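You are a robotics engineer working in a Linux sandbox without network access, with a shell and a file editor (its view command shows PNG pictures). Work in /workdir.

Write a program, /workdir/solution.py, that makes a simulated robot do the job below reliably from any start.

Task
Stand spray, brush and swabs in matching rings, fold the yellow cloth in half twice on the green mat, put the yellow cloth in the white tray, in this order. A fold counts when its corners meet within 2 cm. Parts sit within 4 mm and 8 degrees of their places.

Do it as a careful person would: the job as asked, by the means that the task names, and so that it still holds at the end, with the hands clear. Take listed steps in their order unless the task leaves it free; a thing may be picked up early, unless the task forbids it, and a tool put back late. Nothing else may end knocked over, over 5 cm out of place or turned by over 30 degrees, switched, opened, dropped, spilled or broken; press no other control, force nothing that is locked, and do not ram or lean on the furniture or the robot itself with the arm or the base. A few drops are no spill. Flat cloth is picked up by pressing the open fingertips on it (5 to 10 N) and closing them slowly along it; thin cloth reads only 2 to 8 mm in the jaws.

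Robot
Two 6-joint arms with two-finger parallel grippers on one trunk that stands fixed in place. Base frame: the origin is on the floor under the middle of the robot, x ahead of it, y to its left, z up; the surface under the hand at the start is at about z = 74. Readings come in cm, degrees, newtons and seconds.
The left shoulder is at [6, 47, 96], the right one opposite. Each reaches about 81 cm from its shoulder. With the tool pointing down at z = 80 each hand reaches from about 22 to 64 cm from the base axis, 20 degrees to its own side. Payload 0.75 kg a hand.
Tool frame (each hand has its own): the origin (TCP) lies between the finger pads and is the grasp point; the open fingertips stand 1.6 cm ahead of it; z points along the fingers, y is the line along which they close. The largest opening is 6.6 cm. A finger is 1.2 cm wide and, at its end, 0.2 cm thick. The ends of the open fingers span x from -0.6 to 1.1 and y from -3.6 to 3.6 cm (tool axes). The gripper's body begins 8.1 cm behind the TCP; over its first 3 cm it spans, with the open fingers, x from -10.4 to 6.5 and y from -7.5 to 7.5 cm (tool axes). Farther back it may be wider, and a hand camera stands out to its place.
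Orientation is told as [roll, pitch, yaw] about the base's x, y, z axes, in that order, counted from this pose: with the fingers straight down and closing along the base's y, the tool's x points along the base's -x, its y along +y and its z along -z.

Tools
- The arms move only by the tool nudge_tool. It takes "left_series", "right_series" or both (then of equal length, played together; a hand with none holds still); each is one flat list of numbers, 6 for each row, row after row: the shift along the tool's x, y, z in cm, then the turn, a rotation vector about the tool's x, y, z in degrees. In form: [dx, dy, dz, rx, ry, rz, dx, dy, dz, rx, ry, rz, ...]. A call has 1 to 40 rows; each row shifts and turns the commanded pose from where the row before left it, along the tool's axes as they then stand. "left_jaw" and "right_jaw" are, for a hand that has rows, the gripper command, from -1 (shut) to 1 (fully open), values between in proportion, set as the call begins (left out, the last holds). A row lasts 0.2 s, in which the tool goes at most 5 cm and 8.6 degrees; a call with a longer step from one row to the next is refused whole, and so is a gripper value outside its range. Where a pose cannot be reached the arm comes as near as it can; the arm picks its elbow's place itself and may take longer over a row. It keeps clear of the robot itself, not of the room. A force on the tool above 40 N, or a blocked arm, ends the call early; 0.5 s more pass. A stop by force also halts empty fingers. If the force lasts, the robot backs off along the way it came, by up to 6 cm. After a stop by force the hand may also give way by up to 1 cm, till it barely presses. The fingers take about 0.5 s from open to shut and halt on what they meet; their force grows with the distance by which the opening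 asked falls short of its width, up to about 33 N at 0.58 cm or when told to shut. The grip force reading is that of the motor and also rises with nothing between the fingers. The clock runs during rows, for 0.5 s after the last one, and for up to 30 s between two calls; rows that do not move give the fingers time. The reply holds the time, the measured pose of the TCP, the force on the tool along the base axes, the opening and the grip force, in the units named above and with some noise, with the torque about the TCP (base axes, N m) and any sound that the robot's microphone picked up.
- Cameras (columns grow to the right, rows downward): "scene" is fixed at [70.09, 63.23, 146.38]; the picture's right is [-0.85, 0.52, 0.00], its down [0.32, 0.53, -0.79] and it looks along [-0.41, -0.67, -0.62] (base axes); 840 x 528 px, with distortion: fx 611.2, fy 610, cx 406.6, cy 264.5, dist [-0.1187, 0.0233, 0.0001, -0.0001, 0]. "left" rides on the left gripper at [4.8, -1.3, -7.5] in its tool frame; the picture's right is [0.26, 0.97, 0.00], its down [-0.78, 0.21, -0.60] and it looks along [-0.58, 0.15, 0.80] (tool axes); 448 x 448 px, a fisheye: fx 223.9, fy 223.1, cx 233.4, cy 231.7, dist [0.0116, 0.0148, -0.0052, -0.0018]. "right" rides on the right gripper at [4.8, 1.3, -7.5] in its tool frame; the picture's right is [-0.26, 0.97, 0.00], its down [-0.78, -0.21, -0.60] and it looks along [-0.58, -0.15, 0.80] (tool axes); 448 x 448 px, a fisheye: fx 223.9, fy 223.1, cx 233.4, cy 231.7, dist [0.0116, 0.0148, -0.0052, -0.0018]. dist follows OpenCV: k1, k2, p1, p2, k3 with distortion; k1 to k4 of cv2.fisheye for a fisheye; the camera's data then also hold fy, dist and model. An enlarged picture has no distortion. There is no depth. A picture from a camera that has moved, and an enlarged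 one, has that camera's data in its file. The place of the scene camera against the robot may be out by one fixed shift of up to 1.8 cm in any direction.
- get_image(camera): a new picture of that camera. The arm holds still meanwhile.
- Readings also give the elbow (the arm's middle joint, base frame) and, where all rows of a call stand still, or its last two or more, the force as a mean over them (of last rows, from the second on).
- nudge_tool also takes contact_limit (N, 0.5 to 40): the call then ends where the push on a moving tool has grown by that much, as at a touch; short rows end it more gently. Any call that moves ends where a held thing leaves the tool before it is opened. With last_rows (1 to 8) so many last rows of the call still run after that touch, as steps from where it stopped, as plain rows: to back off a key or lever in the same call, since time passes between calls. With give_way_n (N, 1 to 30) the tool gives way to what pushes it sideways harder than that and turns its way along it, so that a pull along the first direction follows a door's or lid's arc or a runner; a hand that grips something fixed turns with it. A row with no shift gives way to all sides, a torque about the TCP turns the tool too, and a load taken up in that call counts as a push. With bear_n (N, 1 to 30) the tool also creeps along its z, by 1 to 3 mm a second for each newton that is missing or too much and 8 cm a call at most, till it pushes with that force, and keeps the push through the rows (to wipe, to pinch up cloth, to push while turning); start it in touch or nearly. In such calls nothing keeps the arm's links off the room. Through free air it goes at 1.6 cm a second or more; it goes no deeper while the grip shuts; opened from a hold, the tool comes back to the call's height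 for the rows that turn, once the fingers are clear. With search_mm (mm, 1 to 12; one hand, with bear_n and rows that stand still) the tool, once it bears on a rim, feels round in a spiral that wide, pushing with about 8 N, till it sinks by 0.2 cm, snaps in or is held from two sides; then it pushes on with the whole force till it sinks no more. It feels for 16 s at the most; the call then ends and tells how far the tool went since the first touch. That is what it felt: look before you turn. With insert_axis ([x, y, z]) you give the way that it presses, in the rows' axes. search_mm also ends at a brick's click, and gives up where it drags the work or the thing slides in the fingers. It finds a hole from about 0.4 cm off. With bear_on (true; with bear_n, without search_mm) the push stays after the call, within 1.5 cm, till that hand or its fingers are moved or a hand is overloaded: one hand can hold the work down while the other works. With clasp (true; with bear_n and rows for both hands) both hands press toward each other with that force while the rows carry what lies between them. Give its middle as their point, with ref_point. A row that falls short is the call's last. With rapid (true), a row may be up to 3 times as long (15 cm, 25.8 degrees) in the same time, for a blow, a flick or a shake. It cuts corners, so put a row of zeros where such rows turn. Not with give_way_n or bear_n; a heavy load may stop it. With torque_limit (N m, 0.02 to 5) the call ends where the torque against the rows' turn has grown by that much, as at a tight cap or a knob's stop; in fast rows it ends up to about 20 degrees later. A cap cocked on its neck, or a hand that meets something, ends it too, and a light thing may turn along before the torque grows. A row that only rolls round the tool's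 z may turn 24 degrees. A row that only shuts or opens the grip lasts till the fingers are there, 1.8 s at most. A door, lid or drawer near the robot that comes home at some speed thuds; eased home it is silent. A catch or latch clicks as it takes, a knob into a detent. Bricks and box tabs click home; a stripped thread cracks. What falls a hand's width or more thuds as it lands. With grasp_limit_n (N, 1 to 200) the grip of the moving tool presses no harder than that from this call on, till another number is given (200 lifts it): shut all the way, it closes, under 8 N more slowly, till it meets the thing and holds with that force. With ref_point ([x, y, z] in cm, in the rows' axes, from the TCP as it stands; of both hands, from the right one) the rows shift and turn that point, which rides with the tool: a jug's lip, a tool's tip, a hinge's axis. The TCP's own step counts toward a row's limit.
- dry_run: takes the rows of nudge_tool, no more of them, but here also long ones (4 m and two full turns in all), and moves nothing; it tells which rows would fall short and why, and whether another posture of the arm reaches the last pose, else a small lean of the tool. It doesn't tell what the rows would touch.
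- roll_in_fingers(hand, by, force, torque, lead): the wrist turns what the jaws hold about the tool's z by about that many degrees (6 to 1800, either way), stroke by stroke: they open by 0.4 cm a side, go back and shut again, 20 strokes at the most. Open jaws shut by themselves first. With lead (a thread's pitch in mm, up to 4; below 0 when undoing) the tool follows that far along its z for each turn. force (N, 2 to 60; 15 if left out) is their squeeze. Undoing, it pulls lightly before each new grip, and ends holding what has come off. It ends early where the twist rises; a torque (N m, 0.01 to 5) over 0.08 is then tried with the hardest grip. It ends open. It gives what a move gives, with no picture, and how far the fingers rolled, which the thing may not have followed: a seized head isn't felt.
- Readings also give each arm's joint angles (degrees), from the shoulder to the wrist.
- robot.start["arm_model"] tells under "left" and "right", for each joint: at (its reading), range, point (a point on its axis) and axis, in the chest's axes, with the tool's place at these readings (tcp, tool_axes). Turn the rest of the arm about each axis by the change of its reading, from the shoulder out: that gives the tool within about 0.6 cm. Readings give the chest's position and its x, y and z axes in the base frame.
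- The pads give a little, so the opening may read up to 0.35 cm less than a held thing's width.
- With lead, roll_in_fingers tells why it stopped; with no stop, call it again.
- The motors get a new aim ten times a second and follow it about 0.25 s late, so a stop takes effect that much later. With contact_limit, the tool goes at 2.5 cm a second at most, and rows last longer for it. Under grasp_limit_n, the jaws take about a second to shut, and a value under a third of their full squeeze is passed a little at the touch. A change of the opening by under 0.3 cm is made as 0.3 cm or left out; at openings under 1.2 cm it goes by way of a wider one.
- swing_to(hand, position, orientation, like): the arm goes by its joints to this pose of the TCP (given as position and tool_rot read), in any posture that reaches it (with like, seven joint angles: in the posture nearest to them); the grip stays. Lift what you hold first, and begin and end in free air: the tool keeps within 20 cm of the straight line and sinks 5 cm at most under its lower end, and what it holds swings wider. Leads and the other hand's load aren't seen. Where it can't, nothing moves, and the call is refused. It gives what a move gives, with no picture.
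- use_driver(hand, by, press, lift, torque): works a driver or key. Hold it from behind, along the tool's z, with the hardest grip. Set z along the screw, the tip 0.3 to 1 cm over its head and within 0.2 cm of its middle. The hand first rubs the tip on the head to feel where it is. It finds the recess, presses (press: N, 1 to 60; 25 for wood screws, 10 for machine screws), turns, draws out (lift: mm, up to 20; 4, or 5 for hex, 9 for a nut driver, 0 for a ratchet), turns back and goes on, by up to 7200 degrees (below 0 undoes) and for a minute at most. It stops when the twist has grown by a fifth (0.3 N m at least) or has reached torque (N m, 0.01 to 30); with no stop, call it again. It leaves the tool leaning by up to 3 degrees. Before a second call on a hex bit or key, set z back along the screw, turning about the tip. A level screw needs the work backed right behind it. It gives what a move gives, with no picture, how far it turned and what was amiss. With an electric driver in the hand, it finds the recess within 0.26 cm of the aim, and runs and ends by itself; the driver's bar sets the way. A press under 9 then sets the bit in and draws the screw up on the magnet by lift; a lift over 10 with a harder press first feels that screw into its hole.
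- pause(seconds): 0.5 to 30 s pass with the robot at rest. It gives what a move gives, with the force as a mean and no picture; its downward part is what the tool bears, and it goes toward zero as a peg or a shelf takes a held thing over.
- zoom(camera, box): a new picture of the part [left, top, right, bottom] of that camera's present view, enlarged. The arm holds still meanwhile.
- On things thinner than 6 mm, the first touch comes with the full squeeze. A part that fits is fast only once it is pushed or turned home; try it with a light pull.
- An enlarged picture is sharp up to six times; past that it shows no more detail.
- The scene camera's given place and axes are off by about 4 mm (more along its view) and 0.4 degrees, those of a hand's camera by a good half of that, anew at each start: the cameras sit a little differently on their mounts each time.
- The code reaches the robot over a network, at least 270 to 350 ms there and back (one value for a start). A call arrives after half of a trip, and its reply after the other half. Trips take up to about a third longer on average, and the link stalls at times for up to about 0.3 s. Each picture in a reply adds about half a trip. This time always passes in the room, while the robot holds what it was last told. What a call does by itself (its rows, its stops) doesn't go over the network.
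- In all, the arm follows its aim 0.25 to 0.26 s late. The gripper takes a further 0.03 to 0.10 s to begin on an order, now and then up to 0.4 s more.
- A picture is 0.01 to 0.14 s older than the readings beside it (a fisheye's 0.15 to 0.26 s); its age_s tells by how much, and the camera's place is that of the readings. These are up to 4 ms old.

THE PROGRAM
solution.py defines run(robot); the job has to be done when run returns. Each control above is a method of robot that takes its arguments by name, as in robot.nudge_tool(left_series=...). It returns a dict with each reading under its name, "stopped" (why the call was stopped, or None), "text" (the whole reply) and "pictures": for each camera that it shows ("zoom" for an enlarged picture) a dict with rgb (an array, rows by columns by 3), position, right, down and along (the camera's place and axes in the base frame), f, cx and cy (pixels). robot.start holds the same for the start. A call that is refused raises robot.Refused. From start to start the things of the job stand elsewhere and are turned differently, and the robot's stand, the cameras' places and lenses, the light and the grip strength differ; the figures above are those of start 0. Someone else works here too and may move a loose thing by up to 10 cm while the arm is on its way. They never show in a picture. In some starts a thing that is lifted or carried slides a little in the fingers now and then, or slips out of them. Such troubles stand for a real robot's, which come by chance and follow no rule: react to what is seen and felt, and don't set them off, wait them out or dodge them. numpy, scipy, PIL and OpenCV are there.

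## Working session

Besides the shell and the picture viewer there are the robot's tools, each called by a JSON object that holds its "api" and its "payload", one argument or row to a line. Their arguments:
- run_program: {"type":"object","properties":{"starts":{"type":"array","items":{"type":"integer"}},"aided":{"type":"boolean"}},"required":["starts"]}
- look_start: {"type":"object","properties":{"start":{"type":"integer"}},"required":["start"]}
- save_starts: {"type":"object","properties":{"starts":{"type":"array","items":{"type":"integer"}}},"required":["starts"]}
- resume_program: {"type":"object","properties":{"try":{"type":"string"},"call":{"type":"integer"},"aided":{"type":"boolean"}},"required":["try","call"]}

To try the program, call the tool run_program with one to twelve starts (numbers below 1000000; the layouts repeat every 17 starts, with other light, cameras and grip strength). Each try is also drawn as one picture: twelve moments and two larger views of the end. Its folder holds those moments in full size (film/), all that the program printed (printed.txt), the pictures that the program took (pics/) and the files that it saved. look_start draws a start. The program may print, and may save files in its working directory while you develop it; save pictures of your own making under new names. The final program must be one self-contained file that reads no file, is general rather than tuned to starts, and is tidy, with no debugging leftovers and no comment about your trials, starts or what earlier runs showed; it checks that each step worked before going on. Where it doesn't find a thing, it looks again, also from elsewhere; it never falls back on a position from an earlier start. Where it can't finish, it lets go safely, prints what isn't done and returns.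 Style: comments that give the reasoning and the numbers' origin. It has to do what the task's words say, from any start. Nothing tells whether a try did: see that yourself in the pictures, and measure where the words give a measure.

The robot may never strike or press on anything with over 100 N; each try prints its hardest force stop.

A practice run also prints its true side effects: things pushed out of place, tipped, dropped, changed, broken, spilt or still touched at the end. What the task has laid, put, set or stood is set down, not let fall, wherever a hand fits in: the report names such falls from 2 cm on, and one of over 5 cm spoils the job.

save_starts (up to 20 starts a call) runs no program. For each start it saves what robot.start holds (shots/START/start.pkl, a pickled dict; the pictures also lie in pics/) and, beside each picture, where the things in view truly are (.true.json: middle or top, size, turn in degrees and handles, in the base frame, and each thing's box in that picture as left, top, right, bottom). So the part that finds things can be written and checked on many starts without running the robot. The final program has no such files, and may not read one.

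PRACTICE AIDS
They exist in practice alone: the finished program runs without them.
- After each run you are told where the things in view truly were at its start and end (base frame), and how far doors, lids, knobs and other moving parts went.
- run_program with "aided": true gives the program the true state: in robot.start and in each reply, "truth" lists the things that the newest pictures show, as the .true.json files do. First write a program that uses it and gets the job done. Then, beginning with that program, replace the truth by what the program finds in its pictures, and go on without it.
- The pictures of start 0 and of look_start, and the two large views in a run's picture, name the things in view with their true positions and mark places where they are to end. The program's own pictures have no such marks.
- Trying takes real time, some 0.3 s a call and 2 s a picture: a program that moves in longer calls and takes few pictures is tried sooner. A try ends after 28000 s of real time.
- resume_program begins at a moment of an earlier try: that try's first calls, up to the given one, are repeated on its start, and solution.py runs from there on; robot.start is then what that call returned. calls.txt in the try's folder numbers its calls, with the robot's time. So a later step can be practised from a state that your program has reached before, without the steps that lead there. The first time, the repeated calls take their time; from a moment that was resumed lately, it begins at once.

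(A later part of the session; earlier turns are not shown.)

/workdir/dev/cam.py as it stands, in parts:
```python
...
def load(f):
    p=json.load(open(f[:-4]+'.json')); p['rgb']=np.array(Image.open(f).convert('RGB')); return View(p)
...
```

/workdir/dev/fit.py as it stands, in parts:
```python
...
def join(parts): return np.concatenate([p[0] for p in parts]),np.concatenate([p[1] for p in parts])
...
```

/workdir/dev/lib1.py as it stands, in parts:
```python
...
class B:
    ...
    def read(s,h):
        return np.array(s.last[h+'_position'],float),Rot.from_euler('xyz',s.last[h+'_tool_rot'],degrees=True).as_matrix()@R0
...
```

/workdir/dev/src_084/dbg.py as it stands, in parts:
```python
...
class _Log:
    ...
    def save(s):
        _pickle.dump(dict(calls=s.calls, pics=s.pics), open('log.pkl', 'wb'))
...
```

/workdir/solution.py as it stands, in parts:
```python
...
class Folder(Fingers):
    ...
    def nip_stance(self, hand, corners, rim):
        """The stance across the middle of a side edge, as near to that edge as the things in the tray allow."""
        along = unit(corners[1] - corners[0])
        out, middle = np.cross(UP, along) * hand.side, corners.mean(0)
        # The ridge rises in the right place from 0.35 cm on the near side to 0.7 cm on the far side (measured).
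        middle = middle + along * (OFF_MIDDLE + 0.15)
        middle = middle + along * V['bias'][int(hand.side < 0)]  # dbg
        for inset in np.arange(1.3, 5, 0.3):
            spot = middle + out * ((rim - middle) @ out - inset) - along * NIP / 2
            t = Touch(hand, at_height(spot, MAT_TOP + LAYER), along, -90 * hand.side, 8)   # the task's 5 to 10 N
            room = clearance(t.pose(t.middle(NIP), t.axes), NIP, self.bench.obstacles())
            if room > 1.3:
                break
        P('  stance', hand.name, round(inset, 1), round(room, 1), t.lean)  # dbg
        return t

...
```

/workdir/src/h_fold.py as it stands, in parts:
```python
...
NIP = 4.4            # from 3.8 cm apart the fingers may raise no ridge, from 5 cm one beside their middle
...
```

```bash
cd /workdir; for r in 084 085 086 089; do echo run $r; for d in runs/${r}_start*; do echo -n "${d#runs/} STANDS=$(grep -c STANDS $d/out.txt) drags=$(grep -c DRAG1 $d/out.txt) "; grep "lips right" $d/out.txt | tail -1 | cut -d' ' -f3- | tr -d '\n'; grep " TOP a" $d/out.txt | tail -1 | cut -d' ' -f4- | sed 's/c0.*//' ; done; done
```

```text
run 084
084_start100105 STANDS=0 drags=1   lips right [-0.3 -0.2] [ 0.1  0.2 -1.2 -1.5]a [-0.2 -0.8 -1.3] b [-0.3 -0.6 -0.3] z [0.5 0.5] max 1.4 
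084_start100109 STANDS=0 drags=1   lips right [-0.1 -0.4] [ 0.1  0.2 -0.7 -0.8]a [ 0.4  0.6 -0.2] b [-0.9 -0.5 -0. ] z [0.3 0.4] max 1.1 
084_start100111 STANDS=0 drags=1   lips right [-0.  -0.2] [ 0.2  0.2 -0.5 -0.3]a [-0.1  0.2  0.1] b [-0.7 -0.3 -0.2] z [0.3 0.5] max 0.7 
084_start100112 STANDS=0 drags=1   lips right [-0.2 -0.4] [ 0.2  0.3 -0.8 -0.9]a [-0.3 -0.6 -2. ] b [-0.6 -0.4  0.2] z [0.4 0.4] max 2.0 
084_start100119 STANDS=0 drags=1   lips right [-0.2 -0.3] [ 0.1  0.2 -1.  -1.1]a [0.3 0.1 0. ] b [-0.6 -0.1 -0.2] z [0.3 0.5] max 0.7 
084_start100120 STANDS=0 drags=1   lips right [ 0.3 -0.2] [ 0.1  0.1 -0.6 -0.8]a [ 0.2 -0.2 -0.8] b [-0.9 -0.2 -0. ] z [0.4 0.4] max 1.4 
084_start100121 STANDS=0 drags=1   lips right [-0.1 -0.2] [ 0.1  0.2 -0.7 -0.8]a [0.2 0.1 0.1] b [-0.5 -0.1 -0.2] z [0.3 0.5] max 0.5 
084_start100122 STANDS=1 drags=3   lips right [ 0.3 -0.1] [ 0.2  0.2 -0.9 -0.9]a [ 0.4  0.1 -0.1] b [-0.7 -0.3 -0.2] z [0.3 0.5] max 0.8 
084_start100123 STANDS=0 drags=1   lips right [-0.2 -0.4] [ 0.1  0.2 -0.6 -0.6]a [0.4 1.  0. ] b [-0.6 -0.   0.4] z [0.4 0.4] max 1.1 
084_start100124 STANDS=1 drags=3   lips right [ 0.4 -0.4] [ 0.1  0.3 -3.1 -3.4]a [1.3 0.3 0.3] b [-1.3 -0.8 -0.7] z [0.4 0.5] max 1.8 
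084_start100126 STANDS=0 drags=1   lips right [-0.3 -0.3] [ 0.2  0.2 -0.1 -0.2]a [-0.1 -0.2 -1.2] b [-0.8 -0.3 -0.1] z [0.4 0.6] max 1.4 
084_start100127 STANDS=0 drags=1   lips right [ 0.  -0.3] [-0.   0.2 -1.  -1.1]a [-0.1 -0.2 -0.6] b [-0.7 -0.1 -0. ] z [0.3 0.5] max 0.9 
run 085
085_start100105 STANDS=0 drags=1   lips right [ 0.  -0.2] [-0.   0.2 -0.9 -1. ]a [0.4 0.1 0.1] b [-0.8 -0.4 -0.4] z [0.3 0.5] max 0.9 
085_start100112 STANDS=0 drags=1   lips right [-0.1 -0.5] [-0.   0.6 -1.  -1.8]a [ 0.4 -0.3 -0.4] b [-0.6 -0.4 -0.4] z [0.3 0.5] max 0.9 
085_start100124 STANDS=0 drags=1   lips right [ 0.  -0.2] [ 0.   0.1 -0.6 -0.7]a [ 0.3  0.  -0.1] b [-0.8  0.2  0.1] z [0.3 0.5] max 1.0 
085_start100128 STANDS=0 drags=1   lips right [-0.3 -0.4] [ 0.1  0.2 -0.5 -0.6]a [-0.2  0.9  0.2] b [-0.3 -0.3  0.1] z [0.4 0.4] max 1.1 
085_start100129 STANDS=1 drags=3   lips right [0.5 0.1] [ 0.2  0.2 -0.8 -0.9]a [-0.   1.2  0.3] b [-0.6 -0.4  0.1] z [0.3 0.4] max 1.3 
085_start100130 STANDS=0 drags=2   lips right [0.2 0. ] [ 0.1  0.2 -0.8 -1.1]a [-0.  -0.1 -0.2] b [-0.7  0.3  0.3] z [0.3 0.5] max 1.1 
085_start100131 STANDS=1 drags=4   lips right [0. 0.] [-0.1  0.2 -1.9 -2.5]a [ 0.1 -0.1 -0. ] b [-0.2  0.5  0.1] z [0.4 0.5] max 0.8 
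085_start100132 STANDS=0 drags=1   lips right [ 0.1 -0.1] [ 0.1  0.2  0.  -0.3]a [ 0.3  0.6 -0.1] b [-0.9 -0.2 -0.1] z [0.4 0.5] max 1.0 
085_start100133 STANDS=0 drags=2   lips right [ 0.2 -0.1] [ 0.1  0.1 -1.  -1. ]a [ 0.5 -0.  -0.7] b [-0.3 -0.2  0. ] z [0.4 0.7] max 1.4 
085_start100134 STANDS=0 drags=1   lips right [-0.2 -0.2] [ 0.1  0.1 -0.6 -0.6]a [-0.3  1.2 -0.1] b [-0.7 -0.6  0.1] z [0.5 0.5] max 1.5 
085_start100135 STANDS=0 drags=1   lips right [-0.1 -0.2] [ 0.   0.1 -1.1 -1.2]a [0.1 0.9 0.5] b [-0.5 -0.4 -0.3] z [0.3 0.5] max 1.0 
085_start100136 STANDS=0 drags=2   lips right [ 0.3 -0.1] [ 0.2  0.2 -1.  -1.3]a [ 0.3 -0.  -0.5] b [-0.8 -0.4 -0.3] z [0.4 0.5] max 1.0 
run 086
086_start100137 STANDS=0 drags=1   lips right [-0.2 -0.3] [ 0.2  0.2 -0.1 -0.2]a [-0.3  1.5  0. ] b [-1.  -1.  -0.2] z [0.4 0.3] max 1.8 
086_start100138 STANDS=1 drags=4   lips right [ 0.3 -0.1] [ 0.2  0.2 -0.3 -0.5]a [ 0.1 -0.2 -0.4] b [-0.8 -0.5 -0.2] z [0.4 0.5] max 0.9 
086_start100139 STANDS=0 drags=1   lips right [-0.1 -0.4] [ 0.1  0.3 -0.6 -0.6]a [-0.1  1.5 -0.1] b [-0.7 -0.8  0.1] z [0.2 0.3] max 1.8 
086_start100140 STANDS=0 drags=1   lips right [ 0.  -0.2] [ 0.1  0.1 -0.1 -0.2]a [0.3 0.6 0.1] b [-0.6 -0.1  0.1] z [0.4 0.5] max 0.8 
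086_start100141 STANDS=0 drags=1   lips right [-0.2 -0.4] [ 0.   0.5 -0.7 -1.1]a [ 0.2  0.6 -0.1] b [-0.6  0.1  0.5] z [0.3 0.6] max 1.2 
086_start100142 STANDS=0 drags=1   lips right [-0.1 -0.3] [ 0.   0.2 -0.7 -0.6]a [ 1.3  1.1 -0.5] b [-0.5 -0.4 -0.1] z [0.4 0.4] max 1.9 
086_start100143 STANDS=1 drags=3   lips right [ 0.3 -0. ] [ 0.1  0.2 -1.  -1.4]a [0.2 0.2 0.1] b [-0.8 -0.2  0.1] z [0.3 0.4] max 0.9 
086_start100144 STANDS=2 drags=3   lips right [-0.  -0.6] [-0.1  0.7 -5.6 -7.1]a [ 0.1  0.1 -0.2] b [0.7 0.4 0.2] z [0.3 0.5] max 0.7 
086_start100145 STANDS=1 drags=3   lips right [-0.1 -0.4] [-0.1  0.6 -3.  -3.7]a [ 0.1  0.1 -0.2] b [ 0.1  0.1 -0. ] z [0.3 0.5] max 0.5 
086_start100146 STANDS=0 drags=1   lips right [ 0.1 -0.2] [ 0.1  0.2 -0.5 -0.5]a [-0.1  0.  -0.1] b [-0.5 -0.4  0.1] z [0.3 0.4] max 0.6 
086_start100147 STANDS=0 drags=1   lips right [-0.2 -0.3] [ 0.1  0.2 -0.6 -0.6]a [-0.2  0.8  0.2] b [-0.5 -0.4  0.1] z [0.3 0.4] max 1.0 
086_start100148 STANDS=0 drags=1   lips right [-0.3 -0.5] [ 0.1  0.5 -0.6 -1.1]a [-0.1 -0.1 -1.2] b [-0.9 -0.5  0.1] z [0.4 0.4] max 1.5 
run 089
089_start100156 STANDS=0 drags=1   lips right [ 0.1 -0.2] [ 0.   0.2 -0.5 -0.5]a [0.3 0.2 0.2] b [-0.7 -0.5 -0.3] z [0.3 0.5] max 0.8 
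089_start100157 STANDS=0 drags=1   lips right [-0.1 -0.2] [ 0.   0.2 -1.1 -1.1]a [-0.1  0.5 -0.6] b [-0.6 -0.7 -0.5] z [0.4 0.5] max 1.1 
089_start100158 STANDS=0 drags=1   lips right [-0.1 -0.1] [ 0.   0.2 -1.  -1.2]a [ 0.1 -0.  -0.6] b [-0.9 -0.7 -0.4] z [0.4 0.4] max 0.9 
089_start100159 STANDS=2 drags=4   lips right [ 0.4 -0.2] [ 0.1  0.2 -2.7 -3.1]a [ 0.6  0.2 -0.1] b [-0.5 -0.2 -0.2] z [0.3 0.5] max 0.9 
089_start100160 STANDS=0 drags=1   lips right [-0.1 -0.3] [ 0.2  0.3 -0.5 -0.5]a [0.2 1.5 0. ] b [-0.3  0.1  0.6] z [0.3 0.3] max 1.6 
089_start100161 STANDS=1 drags=3   lips right [0.6 0.3] [ 0.2  0.2 -1.3 -1.7]a [ 0.4 -0.2 -0.3] b [-1.  -0.8 -0.2] z [0.3 0.4] max 1.1 
089_start100162 STANDS=1 drags=3   lips right [ 0.4 -0.2] [ 0.1  0.2 -2.7 -3.2]a [ 1.5 -1.6 -0.3] b [-0.6  1.5 -0. ] z [0.1 0.2] max 3.7 
089_start100163 STANDS=0 drags=1   lips right [-0.  -0.3] [ 0.   0.2 -0.7 -0.7]a [-0.   0.  -0.3] b [-0.2  0.1  0.2] z [0.3 0.4] max 0.5 
089_start100164 STANDS=0 drags=2   lips right [0.5 0.2] [ 0.5  0.1 -0.9 -0.6]a [ 0.3 -3.1 -8.1] b [-0.7  3.2  5. ] z [0. 0.] max 10.1 
089_start100165 STANDS=1 drags=3   lips right [-0.1 -0.3] [-0.   0.1 -2.8 -2.8]a [-0.7  0.6 -0.3] b [-0.   1.6  0.5] z [0.1 0.4] max 2.1 
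089_start100166 STANDS=1 drags=4   lips right [0.4 0.2] [ 0.1  0.2 -6.  -6.4]a [ 0.4 -0.2 -0.5] b [-0.8 -0.4 -0.5] z [0.3 0.5] max 1.0 
089_start100167 STANDS=1 drags=3   lips right [ 0.6 -0.4] [ 0.6  0.4 -3.  -3.6]a [ 0.5 -0.4 -0.3] b [-1.6  1.1  0.8] z [0.1 0.3] max 2.8 
```

```bash
cd /workdir; for s in 100162 100167 100165; do echo == $s; grep -E " (SEE|NIP|LAID|lips|STANDS|DRAG1)" runs/089_start$s/out.txt | cut -c1-150 | head -16; done
```

```text
== 100162
#104 t=182 SEE 1 [33.14 32.98] [45.7   0.12] 1.2
#112 t=206 NIP left 4.4 -0.08 0.24
#112 t=206 NIP right 4.4 0.13 0.26
#115 t=219 LAID [0.23, 0.26]
#124 t=232 SEE 2 [18.6 33.6] [35.75 -1.28] 0.0
#128 t=236   lips left [-2.  -2.6] [ 1.4  2.5  1.7 -2.9]
#132 t=240   lips right [-1.9 -5.3] [-0.1  5.3  4.5 -5.3]
#132 t=240 DRAG1 l[2.  2.7] r[2.  4.9]
#145 t=262 SEE 2 [16.54 32.32] [37.15 -1.13] 4.7
#149 t=266   lips left [ 0.1 -0.7] [-0.   0.6 -0.4 -0.8]
#153 t=270   lips right [ 0.3 -0.4] [ 0.1  0.2 -2.6 -2.8]
#153 t=270 STANDS
#153 t=270 DRAG1 r[ 0.  -1.1]
#164 t=289 SEE 2 [16.46 32.04] [37.05 -1.13] 2.6
#168 t=293   lips left [-0.4 -0.8] [ 0.   0.7 -0.4 -1.1]
#172 t=297   lips right [-0.3 -1.5] [-0.1  1.5 -1.8 -4.4]
== 100167
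#134 t=240 SEE 1 [33.19 32.87] [44.25  7.66] 4.8
#142 t=265 NIP left 4.4 -0.08 0.27
#142 t=265 NIP right 4.4 0.25 0.8
#145 t=278 LAID [0.27, 0.81]
#154 t=292 SEE 2 [17.6 33.4] [35.5   6.51] 0.0
#158 t=296   lips left [-1.3 -2.6] [ 0.9  2.4  1.2 -3.2]
#162 t=301   lips right [-1.3 -4.1] [-0.1  4.1  2.4 -5.1]
#162 t=301 DRAG1 l[1.5 2.7] r[1.5 3.7]
#174 t=322 SEE 2 [16.24 32.35] [36.6   6.66] 2.5
#178 t=326   lips left [ 0.3 -0.8] [-0.1  0.7 -0.6 -1.1]
#182 t=331   lips right [ 0.3 -0.5] [ 0.2  0.6 -2.8 -3.7]
#182 t=331 STANDS
#182 t=331 DRAG1 r[-0.  -1.1]
#193 t=351 SEE 2 [16.3  32.46] [36.55  6.76] 0.8
#197 t=355   lips left [-0.4 -0.8] [ 0.   0.8 -0.6 -1.5]
#201 t=359   lips right [-0.4 -1.9] [-0.2  1.9 -1.2 -4.5]
== 100165
#97 t=172 SEE 1 [32.6 33. ] [45.45 10.26] 0.0
#105 t=196 NIP left 4.4 -0.02 0.22
#105 t=196 NIP right 4.4 0.1 0.18
#108 t=209 LAID [0.22, 0.17]
#117 t=227 SEE 2 [17.14 33.86] [34.65  7.31] 2.1
#121 t=231   lips left [-2.2  0.1] [-0.3  0.1 -3.8 -3.9]
#125 t=236   lips right [-2.2 -2.7] [-0.   2.6  1.  -3.3]
#125 t=236 DRAG1 l[ 0.4 -0. ] r[0.4 2.4]
#138 t=257 SEE 2 [16.35 33.38] [34.85  6.86] 4.4
#142 t=261   lips left [-1.5 -0. ] [ 1.3  0.3 -3.5 -3.6]
#146 t=265   lips right [-1.5 -0.5] [-0.   0.5 -0.6 -1.3]
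#146 t=265 DRAG1 l[1.9 0.6] r[1.9 0.1]
#158 t=285 SEE 2 [16.39 32.43] [35.95  7.66] 10.3
#162 t=289   lips left [0.2 0.3] [ 0.   0.1 -3.  -2.8]
#166 t=293   lips right [ 0.4 -0.1] [ 0.   0.2 -3.8 -4.4]
#166 t=293 STANDS
```

```bash
cd /workdir; cat src/z_cloth.py; for r in 083 084 085 086 089; do echo run $r; for d in runs/${r}_start*; do [ -f $d/out.txt ] || continue; echo -n "${d#runs/???_start} S$(grep -c STANDS $d/out.txt) "; python3 - $d/out.txt <<'E'
import sys,re
L=open(sys.argv[1]).read().split('\n')
nip=[l.split('NIP ')[1].split() for l in L if ' NIP ' in l]
st=[l.split('stance ')[1].split() for l in L if ' stance ' in l]
lips=[re.findall(r'-?\d+\.\d*',l.split('lips')[1]) for l in L if ' lips ' in l][:2]
see=[l for l in L if ' SEE 1' in l]
print(' '.join(f"{n[0][0]} {float(n[2]):5.2f} {n[3]:4}" for n in nip), '| inset', [s[1]+'/'+s[3] for s in st[-2:]], '|', [tuple(x[:2]) for x in lips], see[0].split()[-1] if see else '')
E
done; done
```

```text
V = dict(bias=np.zeros(2))
def run(robot):
    robot = LOG.wrap(robot)
    bench = Bench(robot); f = Folder(bench); rig = bench.rig
    try:
        bench.survey()
        bench.find_tray()
        f.first_fold(); f.second_fold(); f.put_in_tray()
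    except Trouble as trouble:
        P('Trouble', trouble)
    except Exception:
        import traceback; P('Error', traceback.format_exc()[-900:].replace('\n', ' '))
    LOG.save()
run 083
100100 S0 l -0.05 0.18 r  0.11 0.18 | inset ['1.3/0', '1.3/0'] | [('-1.', '-2.4'), ('-1.1', '-2.8')] 3.1
100101 S0 l  0.05 0.28 r  0.04 0.28 | inset ['1.3/0', '1.3/0'] | [('-0.8', '-2.6'), ('-1.', '-2.8')] 9.6
100102 S0 l -0.08 0.22 r  0.04 0.28 | inset ['1.3/0', '2.2/0'] | [('-0.8', '-2.4'), ('-0.8', '-2.6')] 4.9
100103 S0 l -0.02 0.22 r -0.08 0.26 | inset ['1.3/0', '1.3/2'] | [('-0.8', '-2.5'), ('-0.9', '-2.8')] -0.4
100104 S0 l -0.12 0.18 r  0.06 0.23 | inset ['1.3/0', '1.3/0'] | [('-1.', '-2.6'), ('-0.9', '-2.8')] 3.7
100105 S0  | inset ['1.3/0', '1.3/0'] | [] 6.3
100106 S0 l -0.03 0.21 r -0.13 0.21 | inset ['1.3/0', '1.3/0'] | [('-0.5', '-3.'), ('-0.5', '-2.8')] 3.0
100107 S0 l  0.01 0.24 r -0.03 0.24 | inset ['1.3/0', '1.3/0'] | [('-0.9', '-2.6'), ('-1.', '-2.7')] 7.1
100108 S0 l  0.02 0.26 r  0.46 0.26 | inset ['1.3/0', '1.3/8'] | [('-0.9', '-2.6'), ('-0.8', '-2.6')] 7.4
100109 S1 l  0.18 0.22 r  0.25 0.3  | inset ['1.3/0', '1.6/0'] | [('-0.2', '-5.2'), ('-0.2', '-3.8')] 3.7
100110 S0 l -0.21 0.18 r -0.36 0.22 | inset ['1.3/0', '1.3/0'] | [('-0.6', '-2.4'), ('-0.6', '-2.6')] 4.5
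1517 S0 l -0.21 0.23 r  0.22 0.21 | inset ['1.3/0', '1.3/0'] | [('-2.', '-2.6'), ('-2.', '-5.3')] 3.4
run 084
100105 S0 l -0.01 0.27 r  0.45 0.24 | inset ['1.3/0', '1.3/0'] | [('-1.2', '-2.4'), ('-1.1', '-2.5')] 6.3
100109 S0 l  0.17 0.26 r  0.04 0.22 | inset ['1.3/0', '1.3/0'] | [('-0.8', '-2.6'), ('-0.8', '-2.6')] 3.7
100111 S0 l -0.19 0.24 r  0.21 0.8  | inset ['1.3/0', '1.3/0'] | [('-1.4', '-2.7'), ('-1.2', '-4.1')] 1.1
100112 S0 l  0.01 0.21 r -0.11 0.25 | inset ['1.3/0', '1.3/0'] | [('-0.8', '-2.7'), ('-0.7', '-2.6')] 4.7
100119 S0 l -0.00 0.22 r  0.28 0.23 | inset ['1.3/0', '1.3/0'] | [('-0.7', '-2.8'), ('-0.6', '-2.5')] 4.6
100120 S0 l  0.30 0.29 r  0.38 0.79 | inset ['1.3/0', '1.3/2'] | [('-1.4', '-2.6'), ('-1.4', '-4.1')] 0.0
100121 S0 l -0.06 0.28 r -0.12 0.28 | inset ['1.3/0', '1.3/0'] | [('-0.9', '-2.6'), ('-0.9', '-2.7')] 3.9
100122 S1 l  0.15 0.23 r  0.33 0.25 | inset ['1.3/0', '1.3/0'] | [('0.4', '-5.4'), ('0.4', '-2.5')] 6.0
100123 S0 l  0.13 0.23 r  0.05 0.23 | inset ['1.3/0', '1.3/0'] | [('-1.', '-2.7'), ('-0.9', '-2.6')] 3.0
100124 S1 l  0.04 0.26 r  0.24 0.77 | inset ['1.3/0', '1.3/0'] | [('-1.6', '-2.5'), ('-1.4', '-4.1')] 7.4
100126 S0 l  0.12 0.28 r -0.17 0.25 | inset ['1.3/0', '1.3/0'] | [('-0.9', '-2.8'), ('-0.8', '-2.8')] 3.1
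100127 S0 l -0.13 0.26 r  0.09 0.19 | inset ['1.3/0', '1.3/0'] | [('-0.8', '-2.7'), ('-0.7', '-2.7')] 4.8
run 085
100105 S0 l -0.12 0.24 r  0.22 0.21 | inset ['1.3/0', '1.3/0'] | [('-1.', '-2.6'), ('-0.9', '-2.9')] 6.3
100112 S0 l  0.03 0.25 r  0.02 0.23 | inset ['1.3/0', '1.3/0'] | [('-0.8', '-2.5'), ('-0.8', '-2.7')] 4.7
100124 S0 l -0.09 0.22 r  0.28 0.7  | inset ['1.3/0', '1.3/0'] | [('-1.6', '-2.5'), ('-1.5', '-4.')] 7.4
100128 S0 l  0.11 0.25 r  0.08 0.23 | inset ['1.3/0', '1.3/0'] | [('0.2', '-5.3'), ('0.2', '-2.8')] 0.8
100129 S1 l  0.02 0.26 r -0.10 0.2  | inset ['1.3/0', '1.3/0'] | [('0.4', '-5.5'), ('0.4', '-2.5')] 3.8
100130 S0 l -0.12 0.29 r -0.02 0.26 | inset ['1.3/0', '1.3/0'] | [('-0.8', '-2.7'), ('-0.7', '-2.4')] 4.8
100131 S1 l -0.07 0.22 r  0.26 0.22 | inset ['1.3/0', '1.3/0'] | [('-0.6', '-2.7'), ('-0.6', '-2.4')] -0.4
100132 S0 l -0.17 0.19 r -0.17 0.19 | inset ['1.3/0', '1.3/0'] | [('-0.9', '-2.5'), ('-0.8', '-2.8')] 6.0
100133 S0 l -0.04 0.22 r  0.09 0.22 | inset ['1.3/0', '1.3/0'] | [('-0.6', '-2.9'), ('-0.6', '-2.5')] 4.2
100134 S0 l -0.05 0.0  r -0.26 0.19 l -0.31 0.19 | inset ['1.3/0', '1.3/0'] | [('-1.', '-2.7'), ('-0.9', '-2.1')] 2.2
100135 S0 l  0.05 0.27 r  0.13 0.2  | inset ['1.3/0', '1.3/0'] | [('-0.8', '-2.6'), ('-0.7', '-2.6')] 9.6
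100136 S0 l -0.02 0.23 r  0.05 0.27 | inset ['1.3/0', '1.3/0'] | [('-0.7', '-2.8'), ('-0.7', '-2.7')] 4.7
run 086
100137 S0 l  0.04 0.24 r -0.03 0.27 | inset ['1.3/0', '1.3/0'] | [('-0.8', '-2.6'), ('-0.7', '-2.7')] -0.4
100138 S1 l -0.06 0.26 r -0.13 0.24 | inset ['1.3/0', '1.3/0'] | [('-0.9', '-2.7'), ('-0.8', '-2.7')] 3.7
100139 S0 l -0.12 0.28 r  0.08 0.25 | inset ['1.3/0', '1.3/2'] | [('-0.7', '-2.6'), ('-0.6', '-2.3')] 5.7
100140 S0 l -0.04 0.21 r  0.03 0.21 | inset ['1.3/0', '1.3/0'] | [('-1.', '-2.3'), ('-0.9', '-2.8')] 3.1
100141 S0 l -0.07 0.24 r -0.01 0.24 | inset ['1.3/0', '1.3/0'] | [('-0.8', '-2.7'), ('-0.8', '-2.7')] 7.0
100142 S0 l -0.00 0.18 r  0.50 0.81 | inset ['1.3/0', '1.3/8'] | [('-1.6', '-2.7'), ('-1.5', '-4.')] 7.9
100143 S1 l  0.05 0.24 r  0.28 0.22 | inset ['1.3/0', '1.3/0'] | [('0.1', '-5.5'), ('0.4', '-2.3')] 4.3
100144 S2 l  0.01 0.22 r  0.19 0.26 | inset ['1.3/0', '1.3/0'] | [('-2.', '0.9'), ('-2.', '-2.5')] 4.6
100145 S1 l  0.30 0.28 r  0.12 0.25 | inset ['1.3/0', '1.3/0'] | [('-0.9', '-5.4'), ('-0.8', '-5.4')] 0.7
100146 S0 l  0.05 0.19 r  0.08 0.23 | inset ['1.3/0', '1.3/0'] | [('-0.8', '-2.5'), ('-0.8', '-2.6')] 4.1
100147 S0 l  0.02 0.23 r -0.07 0.25 | inset ['1.3/0', '1.3/0'] | [('-0.9', '-2.6'), ('-0.8', '-2.6')] 4.6
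100148 S0 l -0.01 0.2  r  0.09 0.2  | inset ['1.3/0', '1.3/0'] | [('-0.7', '-2.8'), ('-0.7', '-2.8')] -0.4
run 089
100156 S0 l -0.01 0.25 r  0.33 0.23 | inset ['1.3/0', '1.3/0'] | [('-0.9', '-2.7'), ('-0.8', '-2.7')] 6.3
100157 S0 l -0.19 0.26 r -0.10 0.26 | inset ['1.3/0', '1.3/0'] | [('-1.', '-2.7'), ('-1.', '-2.6')] 3.3
100158 S0 l -0.05 0.26 r  0.12 0.21 | inset ['1.3/0', '1.3/0'] | [('-0.9', '-2.9'), ('-0.9', '-2.6')] 7.0
100159 S2 l -0.06 0.27 r  0.84 0.0  r  0.35 0.85 | inset ['1.3/6', '1.3/6'] | [('-1.4', '-2.7'), ('-1.2', '-4.')] 7.4
100160 S0 l -0.21 0.23 r  0.11 0.2  | inset ['1.3/0', '1.6/0'] | [('-0.6', '-2.7'), ('-0.6', '-2.6')] 3.5
100161 S1 l  0.02 0.28 r  0.01 0.26 | inset ['1.3/0', '1.3/0'] | [('-1.', '-2.6'), ('-0.9', '-2.7')] 5.2
100162 S1 l -0.08 0.24 r  0.13 0.26 | inset ['1.3/0', '1.3/0'] | [('-2.', '-2.6'), ('-1.9', '-5.3')] 1.2
100163 S0 l  0.02 0.21 r  0.04 0.29 | inset ['1.3/0', '1.3/0'] | [('-0.8', '-2.7'), ('-0.7', '-2.6')] 3.5
100164 S0 l  0.08 0.23 r  0.07 0.26 | inset ['1.3/0', '1.3/0'] | [('-0.8', '-2.9'), ('-0.8', '-2.7')] 4.2
100165 S1 l -0.02 0.22 r  0.10 0.18 | inset ['1.3/0', '1.3/0'] | [('-2.2', '0.1'), ('-2.2', '-2.7')] 0.0
100166 S1 l -0.07 0.27 r  0.07 0.24 | inset ['1.3/0', '1.3/0'] | [('-0.8', '-2.7'), ('-0.8', '-2.5')] 5.9
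100167 S1 l -0.08 0.27 r  0.25 0.8  | inset ['1.3/0', '1.3/0'] | [('-1.3', '-2.6'), ('-1.3', '-4.1')] 4.8
```

```bash
cd /workdir; cat src/x_nip.py; cat dev/nipres.py; grep -l "x_nip\|NIPRES" runs/0[5-8]*/solution.py 2>/dev/null | head -0; for r in $(ls -d runs/0[4-8]*_start* | sed 's/_start.*//' | uniq); do f=$(ls -d ${r}_start* | head -1); echo -n "$r:$(grep -h 'OFF_MIDDLE + \|^OFF_MIDDLE\|^NIP =' $f/solution.py | cut -c1-60 | sed 's/#.*//;s/middle = middle + along \* //' | tr -d ' \n')  "; done; echo
```

```text
V = dict(bias=(0, 0), inset=1.3, force=8)
def run(robot):
    global NIP
    robot = LOG.wrap(robot)
    rng = np.random.default_rng(START)
    try:
        bench = Bench(robot); bench.survey(); bench.find_tray()
        F = Folder(bench); rig = bench.rig; hands = rig.hands
        off = level(bench.mat.middle - np.array(LOG.truth['green mat_top']['top']))
        P('off', off)
        for n, k in enumerate((15, 11, 7, 3)):
            NIP = (3.75, 4.4, 5.1)[(VAR + n) % 3]
            bias = rng.uniform(-0.75, 0.75, 2)
            C0 = CORNERS(rig) + off; a = unit(level(C0[2] + C0[3] - C0[0] - C0[1])); a = unit(np.cross(C0[3] - C0[2], UP))
            def stance(hand, side, b, err):
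                node = C0[side[1]] - a * (k * 1.794 - b) - err
                return F.nip_stance(hand, np.array([node - a, node + a]), node + np.cross(UP, a) * hand.side * 0.1)
            views = F.hover([stance(h, s, b, 0) for h, s, b in zip(hands, SIDES, bias)], NIP, 7.0, shut=True)
            errs = [tips_error(v, h.pose) for v, h in zip(views, hands)]
            touches = [stance(h, s, b, e) for h, s, b, e in zip(hands, SIDES, bias, errs)]
            F.press(touches, NIP, V['force']); F.gather(touches, V['force']); F.lift(touches, 1.5); F.shift(touches, -a * 2.5, hold=2)
            C = CORNERS(rig) + off
            for t, side, b, e in zip(touches, SIDES, bias, errs):
                P('RES', n, t.hand.name[0], NIP, round(b + t.miss, 2), 'gap', t.hand.opening, 'far', round((C[side[1]] - t.point - e) @ a - k * 1.794, 2), 'drawn', ((C - C0)[side] @ a).round(1), 'lean', t.lean)
            F.let_go(touches)
    except Exception as e:
        import traceback; P('Error', traceback.format_exc()[-700:].replace('\n', ' '))
    finally:
        LOG.save()
import glob,re,sys,numpy as np,collections
D=collections.defaultdict(list)
for r in sys.argv[1:]:
  for d in sorted(glob.glob(f'runs/{r}_start*')):
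    T=open(d+'/out.txt').read()
    for m in re.finditer(r'RES (\d) (\w) (\S+) (\S+) gap (\S+) far (\S+) drawn \[([^\]]*)\]',T):
        D[m[3]].append((float(m[4]),m[2],int(m[1]),float(m[5]),float(m[6])))
for w in sorted(D):
    print('NIP',w,len(D[w]))
    print(' '.join(f"{x[0]}{x[1]}{x[2]}:{'EMPTY' if x[3]<0.12 else round(x[4],1)}{'' if x[3]<0.33 else '!'};" for x in sorted(D[w])))
runs/040:NIP=4.45  runs/041:NIP=4.45  runs/042:NIP=4.45  runs/043:NIP=3.75  runs/044:NIP=3.75  runs/045:NIP=3.75  runs/046:NIP=3.75  runs/047:NIP=3.75  runs/048:NIP=3.75  runs/049:  runs/050:NIP=3.75  runs/051:NIP=3.75  runs/052:NIP=3.75  runs/053:NIP=3.75  runs/054:NIP=3.75  runs/055:NIP=3.75  runs/056:NIP=4.4  runs/057:NIP=4.4  runs/058:NIP=4.4  runs/059:NIP=4.4  runs/060:NIP=4.4  runs/061:NIP=4.4  runs/062:NIP=4.4  runs/063:NIP=4.4  runs/064:NIP=4.4  runs/065:  runs/066:  runs/067:OFF_MIDDLE=1.8NIP=4.4(OFF_MIDDLE+0.15)  runs/068:OFF_MIDDLE=1.8NIP=4.4(OFF_MIDDLE+0.15)  runs/069:OFF_MIDDLE=1.8NIP=4.4(OFF_MIDDLE+0.15)  runs/070:OFF_MIDDLE=1.8NIP=4.4(OFF_MIDDLE+0.15)  runs/071:OFF_MIDDLE=1.8NIP=4.4(OFF_MIDDLE+0.15)  runs/072:OFF_MIDDLE=1.8NIP=4.4(OFF_MIDDLE+0.15)  runs/073:OFF_MIDDLE=1.8NIP=4.4(OFF_MIDDLE+0.15)  runs/074:OFF_MIDDLE=1.8NIP=4.4(OFF_MIDDLE+0.15)  runs/075:OFF_MIDDLE=1.8NIP=4.4(OFF_MIDDLE+0.15)  runs/076:OFF_MIDDLE=1.8NIP=4.4(OFF_MIDDLE+0.15)  runs/077:OFF_MIDDLE=1.8NIP=4.4(OFF_MIDDLE+0.15)  runs/078:OFF_MIDDLE=1.8NIP=4.4(OFF_MIDDLE+0.15)  runs/079:OFF_MIDDLE=1.8NIP=4.4(OFF_MIDDLE+0.15)  runs/080:OFF_MIDDLE=1.8NIP=4.4(OFF_MIDDLE+0.15)  runs/081:OFF_MIDDLE=1.8NIP=4.4(OFF_MIDDLE+0.15)  runs/082:  runs/083:OFF_MIDDLE=1.8NIP=4.4(OFF_MIDDLE+0.15)  runs/084:OFF_MIDDLE=1.8NIP=4.4(OFF_MIDDLE+0.15)  runs/085:OFF_MIDDLE=1.8NIP=4.4(OFF_MIDDLE+0.15)  runs/086:OFF_MIDDLE=1.8NIP=4.4(OFF_MIDDLE+0.15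)  runs/087:  runs/088:  runs/089:OFF_MIDDLE=1.8NIP=4.4(OFF_MIDDLE+0.15)  
```

```bash
cd /workdir; cat > dev/s19.py <<'E'
import glob,re,sys,numpy as np,collections
D=collections.defaultdict(list)
for r in sys.argv[1:]:
  for d in sorted(glob.glob(f'runs/{r}_start*')):
    try: L=open(d+'/out.txt').read().split('\n')
    except: continue
    last={}
    for l in L:
        m=re.search(r' NIP (\w+) (\S+) (\S+) (\S+)',l)
        if m:
            last[m[1]]=(float(m[3]),float(m[4]))
            if float(m[4])<0.07: D[m[1]].append((float(m[3]),'E'))
        m=re.search(r'  lips (\w+) \[\s*(\S+)\s+(\S+?)\s*\]',l)
        if m and m[1] in last:
            b,g=last.pop(m[1]); s=float(m[3])
            D[m[1]].append((b,'N' if s>-1.5 else 'F' if s<-3.5 else 'o'))
edges=[-2,-0.7,-0.5,-0.35,-0.2,-0.1,0,0.1,0.2,0.35,0.5,2]
for h in D:
    print(h)
    for a,b in zip(edges,edges[1:]):
        c=collections.Counter(k for x,k in D[h] if a<=x<b)
        if c: print(f'  {a:5.2f}..{b:5.2f}', dict(sorted(c.items())))
E
python3 dev/s19.py 067 068 069 070 071 072 073 074 075 076 077 078 079 080 081 083 084 085 086 089; for r in 05{0,1,2,3,4,5,6,7}; do python3 dev/nipres.py $r; done
```

```text
left
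  -0.50..-0.35 {'o': 1}
  -0.35..-0.20 {'o': 6}
  -0.20..-0.10 {'o': 13}
  -0.10.. 0.00 {'E': 2, 'N': 1, 'o': 32}
   0.00.. 0.10 {'F': 8, 'N': 2, 'o': 37}
   0.10.. 0.20 {'F': 8, 'N': 1, 'o': 11}
   0.20.. 0.35 {'F': 3, 'o': 2}
   0.35.. 0.50 {'F': 1}
right
  -0.50..-0.35 {'o': 1}
  -0.35..-0.20 {'o': 7}
  -0.20..-0.10 {'o': 7}
  -0.10.. 0.00 {'F': 1, 'o': 18}
   0.00.. 0.10 {'F': 2, 'o': 32}
   0.10.. 0.20 {'F': 5, 'o': 19}
   0.20.. 0.35 {'F': 10, 'o': 14}
   0.35.. 0.50 {'F': 2, 'o': 6}
   0.50.. 2.00 {'E': 1, 'F': 2}
NIP 3.75 2
-0.01l0:EMPTY; 0.49r0:-2.4;
NIP 4.4 2
0.17r1:-1.8; 0.71l1:-3.0;
NIP 5.1 2
0.2r2:-3.1; 0.24l2:-1.4;
NIP 3.75 32
-0.65l2:-0.8; -0.56l2:EMPTY; -0.45r1:-1.1; -0.42l0:-1.4; -0.39r3:-1.7; -0.38l1:-1.3; -0.35l3:EMPTY; -0.29l3:-1.8; -0.28l3:EMPTY; -0.23l1:-1.1; -0.04l0:-1.8; -0.02r0:-1.8; -0.01l3:-2.2; -0.0r3:-1.8; 0.01l0:-1.8; 0.02l1:-1.3; 0.1r1:-1.3; 0.2r2:EMPTY; 0.23r2:-2.3; 0.25r3:-1.9; 0.26r1:-1.3; 0.36l2:-2.9; 0.4l2:-2.2; 0.41r0:-1.2; 0.44l1:EMPTY; 0.44r0:-1.8; 0.52r1:-1.2; 0.58r2:-2.1; 0.59r0:EMPTY; 0.59r2:-2.4; 0.7l0:EMPTY; 0.73r3:-2.1;
NIP 4.4 32
-0.78r2:-0.7; -0.74r2:-0.7; -0.72l3:-0.6; -0.65r3:-0.5; -0.59l0:-1.5; -0.44r0:-1.5; -0.44r1:-1.0; -0.4r2:-0.6; -0.3r3:-0.6; -0.24r0:-1.9; -0.21l1:-1.1; -0.18r1:-1.2; -0.13r3:-2.6; -0.12l2:-0.9; -0.09l0:-1.5; 0.04r3:-1.8; 0.07r0:-1.8; 0.11l1:-1.2; 0.13l0:-1.7; 0.18r0:-1.4; 0.2r1:-2.1!; 0.2r2:-2.0; 0.23l3:EMPTY; 0.24l3:-2.1; 0.27r1:-1.1; 0.35l2:-2.5; 0.38l3:-1.9; 0.44l2:-2.2; 0.46l2:-2.3; 0.47l0:-1.6; 0.51l1:-2.8; 0.55l1:-2.5;
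NIP 5.1 32
-0.76l3:-0.8; -0.65r2:-0.6; -0.64l0:-0.2; -0.62r0:0.1; -0.59l3:-0.7; -0.58l1:0.1; -0.53r2:-0.6; -0.46l0:-0.3; -0.41l2:-1.4; -0.4r1:-1.6; -0.36r3:-0.8; -0.35l1:-2.7; -0.26l1:-0.0; -0.26l2:-2.3; -0.03l0:-0.2; 0.0l2:-2.5; 0.0l3:-3.4; 0.03r1:-2.7; 0.09l2:-2.3; 0.09r2:-0.8; 0.15l0:-1.4; 0.16r1:-2.6; 0.26r0:-1.4; 0.28r3:-2.5; 0.38l1:-2.8; 0.4l3:-1.9; 0.47r2:-0.7; 0.48r1:-2.5!; 0.49r0:-2.8; 0.59r0:-2.9; 0.59r3:-2.8!; 0.71r3:-3.2;
```

```bash
cd /workdir; ls runs/089_start100164 | grep -E "1[5-9][0-9]"; ls runs/089_start100164/pics | grep -E "^1[5-9][0-9].*png"; grep -h "  rim " runs/08[3-9]_start*/out.txt | awk '{print $4,$5,$6}' | tr -d '[]' | awk '{ if ($1>0.8 || $1<-0.8 || $2>0.8 || $2 <-0.8) print }' | head -20; cat dev/mont.py | head -30
```

```text
dbg_154_map.png
dbg_157_lip.png
dbg_161_lip.png
dbg_180_top.png
dbg_191_top.png
keep_154_see.pkl
keep_157_lip_left.pkl
keep_161_lip_right.pkl
keep_168_hover_right.pkl
keep_180_top.pkl
keep_191_top.pkl
157_left.png
158_right.png
159_scene.png
161_left.png
162_zoom.png
163_scene.png
165_right.png
166_zoom.png
167_scene.png
169_left.png
170_right.png
178_left.png
179_right.png
180_scene.png
182_left.png
183_zoom.png
184_scene.png
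186_right.png
187_zoom.png
188_scene.png
190_left.png
191_zoom.png
192_scene.png
194_right.png
-1.2 -0.02 
 2.05 -0.01
import sys
from PIL import Image, ImageDraw
def mont(files,out,cols=3,h=None):
    ims=[Image.open(f).convert('RGB') for f in files]
    if h: ims=[m.resize((int(m.width*h/m.height),h),Image.LANCZOS) for m in ims]
    w=max(m.width for m in ims); H=max(m.height for m in ims)
    rows=(len(ims)+cols-1)//cols
    W=Image.new('RGB',(w*cols,H*rows))
    for i,(m,f) in enumerate(zip(ims,files)):
        ImageDraw.Draw(m).text((3,3),'/'.join(f.split('/')[-3:]).replace('/pics',''),fill=(255,0,255))
        W.paste(m,((i%cols)*w,(i//cols)*H))
    W.save(out)
if __name__=='__main__':
    mont(sys.argv[4:],sys.argv[1],int(sys.argv[2]),int(sys.argv[3]) or None)
```

```bash
cd /workdir; grep -n -E "^#1[5-9][0-9] " runs/089_start100164/out.txt | cut -c1-160 | sed -n 8,40p; ls runs/089_start100164/pics | grep png | sed -n '70,200p' | tr '\n' ' '; cat > dev/kk.py <<'E'
import pickle,sys,numpy as np
from PIL import Image
ims=[]
for f in sys.argv[3:]:
    f,_,k=f.partition(':')
    v=pickle.load(open(f,'rb'))['views'][int(k or 0)]
    m=Image.fromarray(v['rgb']); h=int(sys.argv[2]); ims.append(m.resize((int(m.width*h/m.height),h),Image.LANCZOS))
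W=Image.new('RGB',(sum(m.width for m in ims),h)); x=0
for m in ims: W.paste(m,(x,0)); x+=m.width
W.save(sys.argv[1])
E
d=runs/089_start100164; python3 dev/kk.py /tmp/a.png 520 $d/keep_154_see.pkl:1 $d/keep_168_hover_right.pkl $d/keep_180_top.pkl
```

```text
138:#164 t=281 locate left [-0.   -0.02 -0.  ] [-0.06  0.02 -0.03]  145
139:#168 t=286 locate right [ 0.25 -0.15 -0.  ] [-0.42 -0.47 -0.18]  187
140:#168 t=286   rim [ 2.05 -0.01]
141:#170 t=292   touch right -22 [0.4  0.11 0.18] [-3.6, -4.5, 7.4]
142:#176 t=300 PINCHED -22 0.23 d 2.2
143:#177 t=300 SHEAR (1.8, 2, 30, 4) [-0.1 -0. ] [-0.   0.1] [0.5 0.2]
144:#181 t=310 TOP a [ 0.3 -4.3 -7.8] b [-0.7  3.1  4.9] z [3.3 0.2] max 9.8 c0 [44.  23.9 74.3]
145:#181 t=310   top [ 0.2 -0.6 -0.   0. ]
146:#190 t=328 locate left [0. 0. 0.] [ 0.02 -0.01  0.01]  146
147:#192 t=328 TOP a [ 0.3 -3.1 -8.1] b [-0.7  3.2  5. ] z [0. 0.] max 10.1 c0 [44.  23.9 74.3]
148:#192 t=328 EVEN [-3.4  3.7  4.8]
149:#192 t=328 Trouble the corners of the second fold don't meet
166_zoom.png 167_scene.png 169_left.png 170_right.png 178_left.png 179_right.png 180_scene.png 182_left.png 183_zoom.png 184_scene.png 186_right.png 187_zoom.png 188_scene.png 190_left.png 191_zoom.png 192_scene.png 194_right.png 204_scene.png 207_zoom.png 208_scene.png 218_left.png 219_zoom.png 220_scene.png 
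```

View /tmp/a.png

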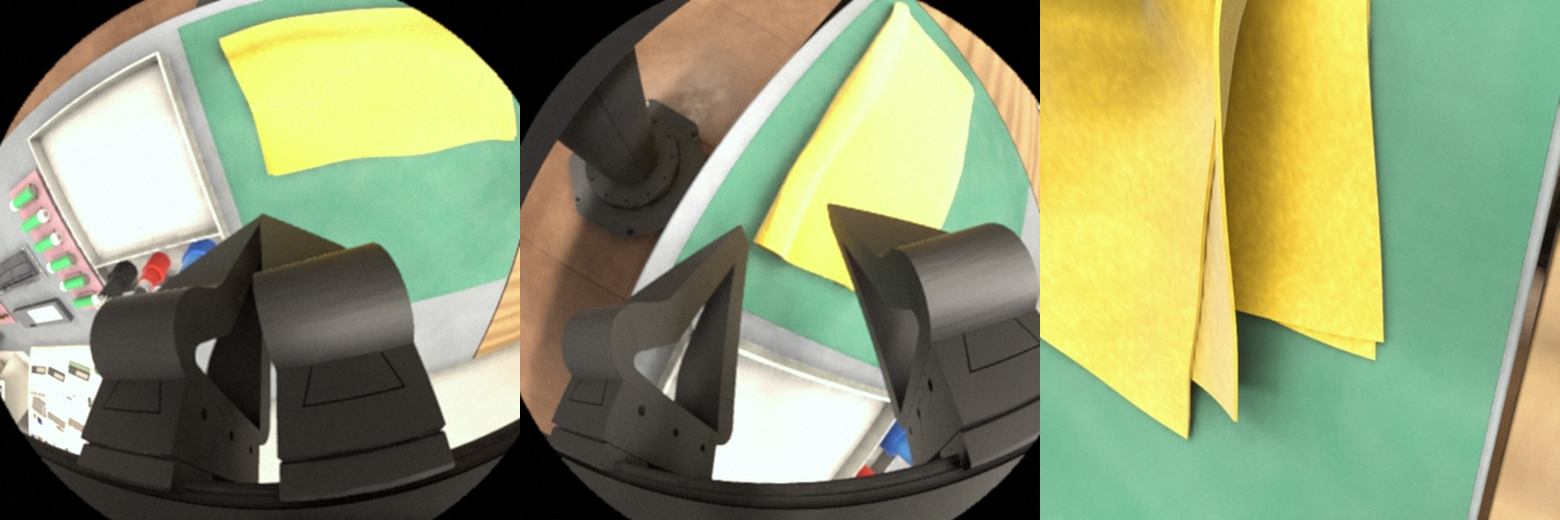

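```bash
cd /workdir; python3 - <<'E'
import pickle,numpy as np
v=pickle.load(open('runs/089_start100164/keep_168_hover_right.pkl','rb'))['views'][0]
m=v['rgb']; print(m.shape)
s=448/520
y=int(190*s)
for x in range(int(250*s),int(320*s),2): print(x,m[y,x],end='; ')
print(); print('tray',m[int(420*s),int(280*s)],m[int(380*s),int(270*s)], m[int(350*s),int(250*s)])
E
cat dev/lib1.py | head -40
```

```text
(448, 448, 3)
215 [ 95 135 107]; 217 [ 91 128 100]; 219 [ 87 122  94]; 221 [ 88 112  84]; 223 [136 139  89]; 225 [223 205 110]; 227 [246 253 130]; 229 [246 255 128]; 231 [246 255 132]; 233 [245 255 141]; 235 [244 253 145]; 237 [246 255 154]; 239 [246 255 156]; 241 [245 255 159]; 243 [246 255 161]; 245 [246 255 166]; 247 [246 255 178]; 249 [246 255 191]; 251 [246 255 196]; 253 [246 255 183]; 255 [246 255 162]; 257 [246 255 150]; 259 [245 253 142]; 261 [246 255 145]; 263 [244 254 146]; 265 [243 252 147]; 267 [245 253 146]; 269 [246 255 150]; 271 [246 255 147]; 273 [246 255 151]; 
tray [246 255 253] [225 221 208] [160 158 153]
import pickle, time, os, re
R0=np.diag([-1.,1,-1]); H=('left','right'); up=np.array([0,0,1.])
SH={'left':np.array([6,47,96.]),'right':np.array([6,-47,96.])}
SG={'left':1,'right':-1}
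START=int(re.findall(r'start(\d+)',os.getcwd())[0]) if 'start' in os.getcwd() else 0
VAR=START//17
LOGF=open('out.txt','w') if 'start' in os.getcwd() else None
def P(*a): print(*a,file=LOGF,flush=True)
def rz(a): return rv([0,0,a])
def dirv(a): return np.array([np.cos(np.radians(a)),np.sin(np.radians(a)),0])
def ori(yaw,tilt=0,az=None):
    if az is None: az=yaw
    return rv(dirv(az-90)*tilt)@rz(yaw)@R0
def reach(h,p,R): return np.linalg.norm(p-20*R[:,2]-SH[h])
def need_tilt(h,p,yaw,az=None,lim=59.3):
    for t in range(0,70):
        if reach(h,p,ori(yaw,t,az))<lim: return t
    return 70
class B:
    """all poses are true (world) poses; off[h]=(dp,dR) maps readings to world"""
    def __init__(s,robot):
        s.r=robot; s.last=robot.start; s.log=[]; s.truth={}; s.scene=None
        s.note(robot.start,'start')
        if 'scene' in robot.start.get('pictures',{}): s.scene=View(robot.start['pictures']['scene'])
        s.off={h:(np.zeros(3),np.zeros(3)) for h in H}
        s.cmd={h:s.read(h) for h in H}; s.models=[]
    def note(s,r,what):
        if 'left_position' in r: s.last=r
        for t in r.get('truth',[]) or []:
            s.truth[t['name']+('_top' if 'top' in t else '')]=t
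        s.log.append((what,{k:(v if k!='pictures' else {c:{a:b for a,b in p.items() if a!='rgb'} for c,p in v.items()}) for k,v in r.items()}))
        return r
    def read(s,h):
        return np.array(s.last[h+'_position'],float),Rot.from_euler('xyz',s.last[h+'_tool_rot'],degrees=True).as_matrix()@R0
    def pose(s,h):
        p,R=s.read(h); return p+s.off[h][0],rv(s.off[h][1])@R
    def toread(s,h,t): return np.array(t[0],float)-s.off[h][0],rv(-s.off[h][1])@t[1]
    def gap(s,h): return s.last[h+'_finger_gap']
    def show(s,tag,hs=H):
        r=s.last
```

```bash
cd /workdir; ls runs/089_start100162 | grep -E "see|hover_r" | tr '\n' ' '; ls runs/089_start100167 | grep -E "see|hover_r" | tr '\n' ' '; ls runs/089_start100162/film; python3 - <<'E'
import pickle,glob,numpy as np
from PIL import Image
rows=[]
for s in (100162,100167):
    d=f'runs/089_start{s}'
    fs=sorted(glob.glob(d+'/keep_*_see.pkl'))[1:5]
    row=[]
    for f in fs:
        v=pickle.load(open(f,'rb'))['views'][2]
        m=v['rgb'].astype(int); y=(m[...,0]-m[...,2]>60)&(m[...,1]-m[...,2]>70)&(m[...,1]>0.85*m[...,0])
        ys,xs=np.nonzero(y); cx,cy=int(np.median(xs)),int(np.median(ys))
        row.append(np.array(Image.fromarray(v['rgb'][cy-75:cy+75,cx-90:cx+90]).resize((396,330),Image.LANCZOS)))
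    rows.append(np.hstack(row))
Image.fromarray(np.vstack(rows)).save('/tmp/a.png')
E
```

```text
keep_104_see.pkl keep_124_see.pkl keep_145_see.pkl keep_164_see.pkl keep_184_see.pkl keep_198_hover_right.pkl keep_134_see.pkl keep_154_see.pkl keep_174_see.pkl keep_193_see.pkl keep_213_see.pkl keep_227_hover_right.pkl keep_261_see.pkl keep_267_hover_right.pkl 00_0s.png
01_23s.png
02_54s.png
03_90s.png
04_135s.png
05_184s.png
06_255s.png
07_295s.png
08_327s.png
09_348s.png
10_368s.png
11_408s.png
```

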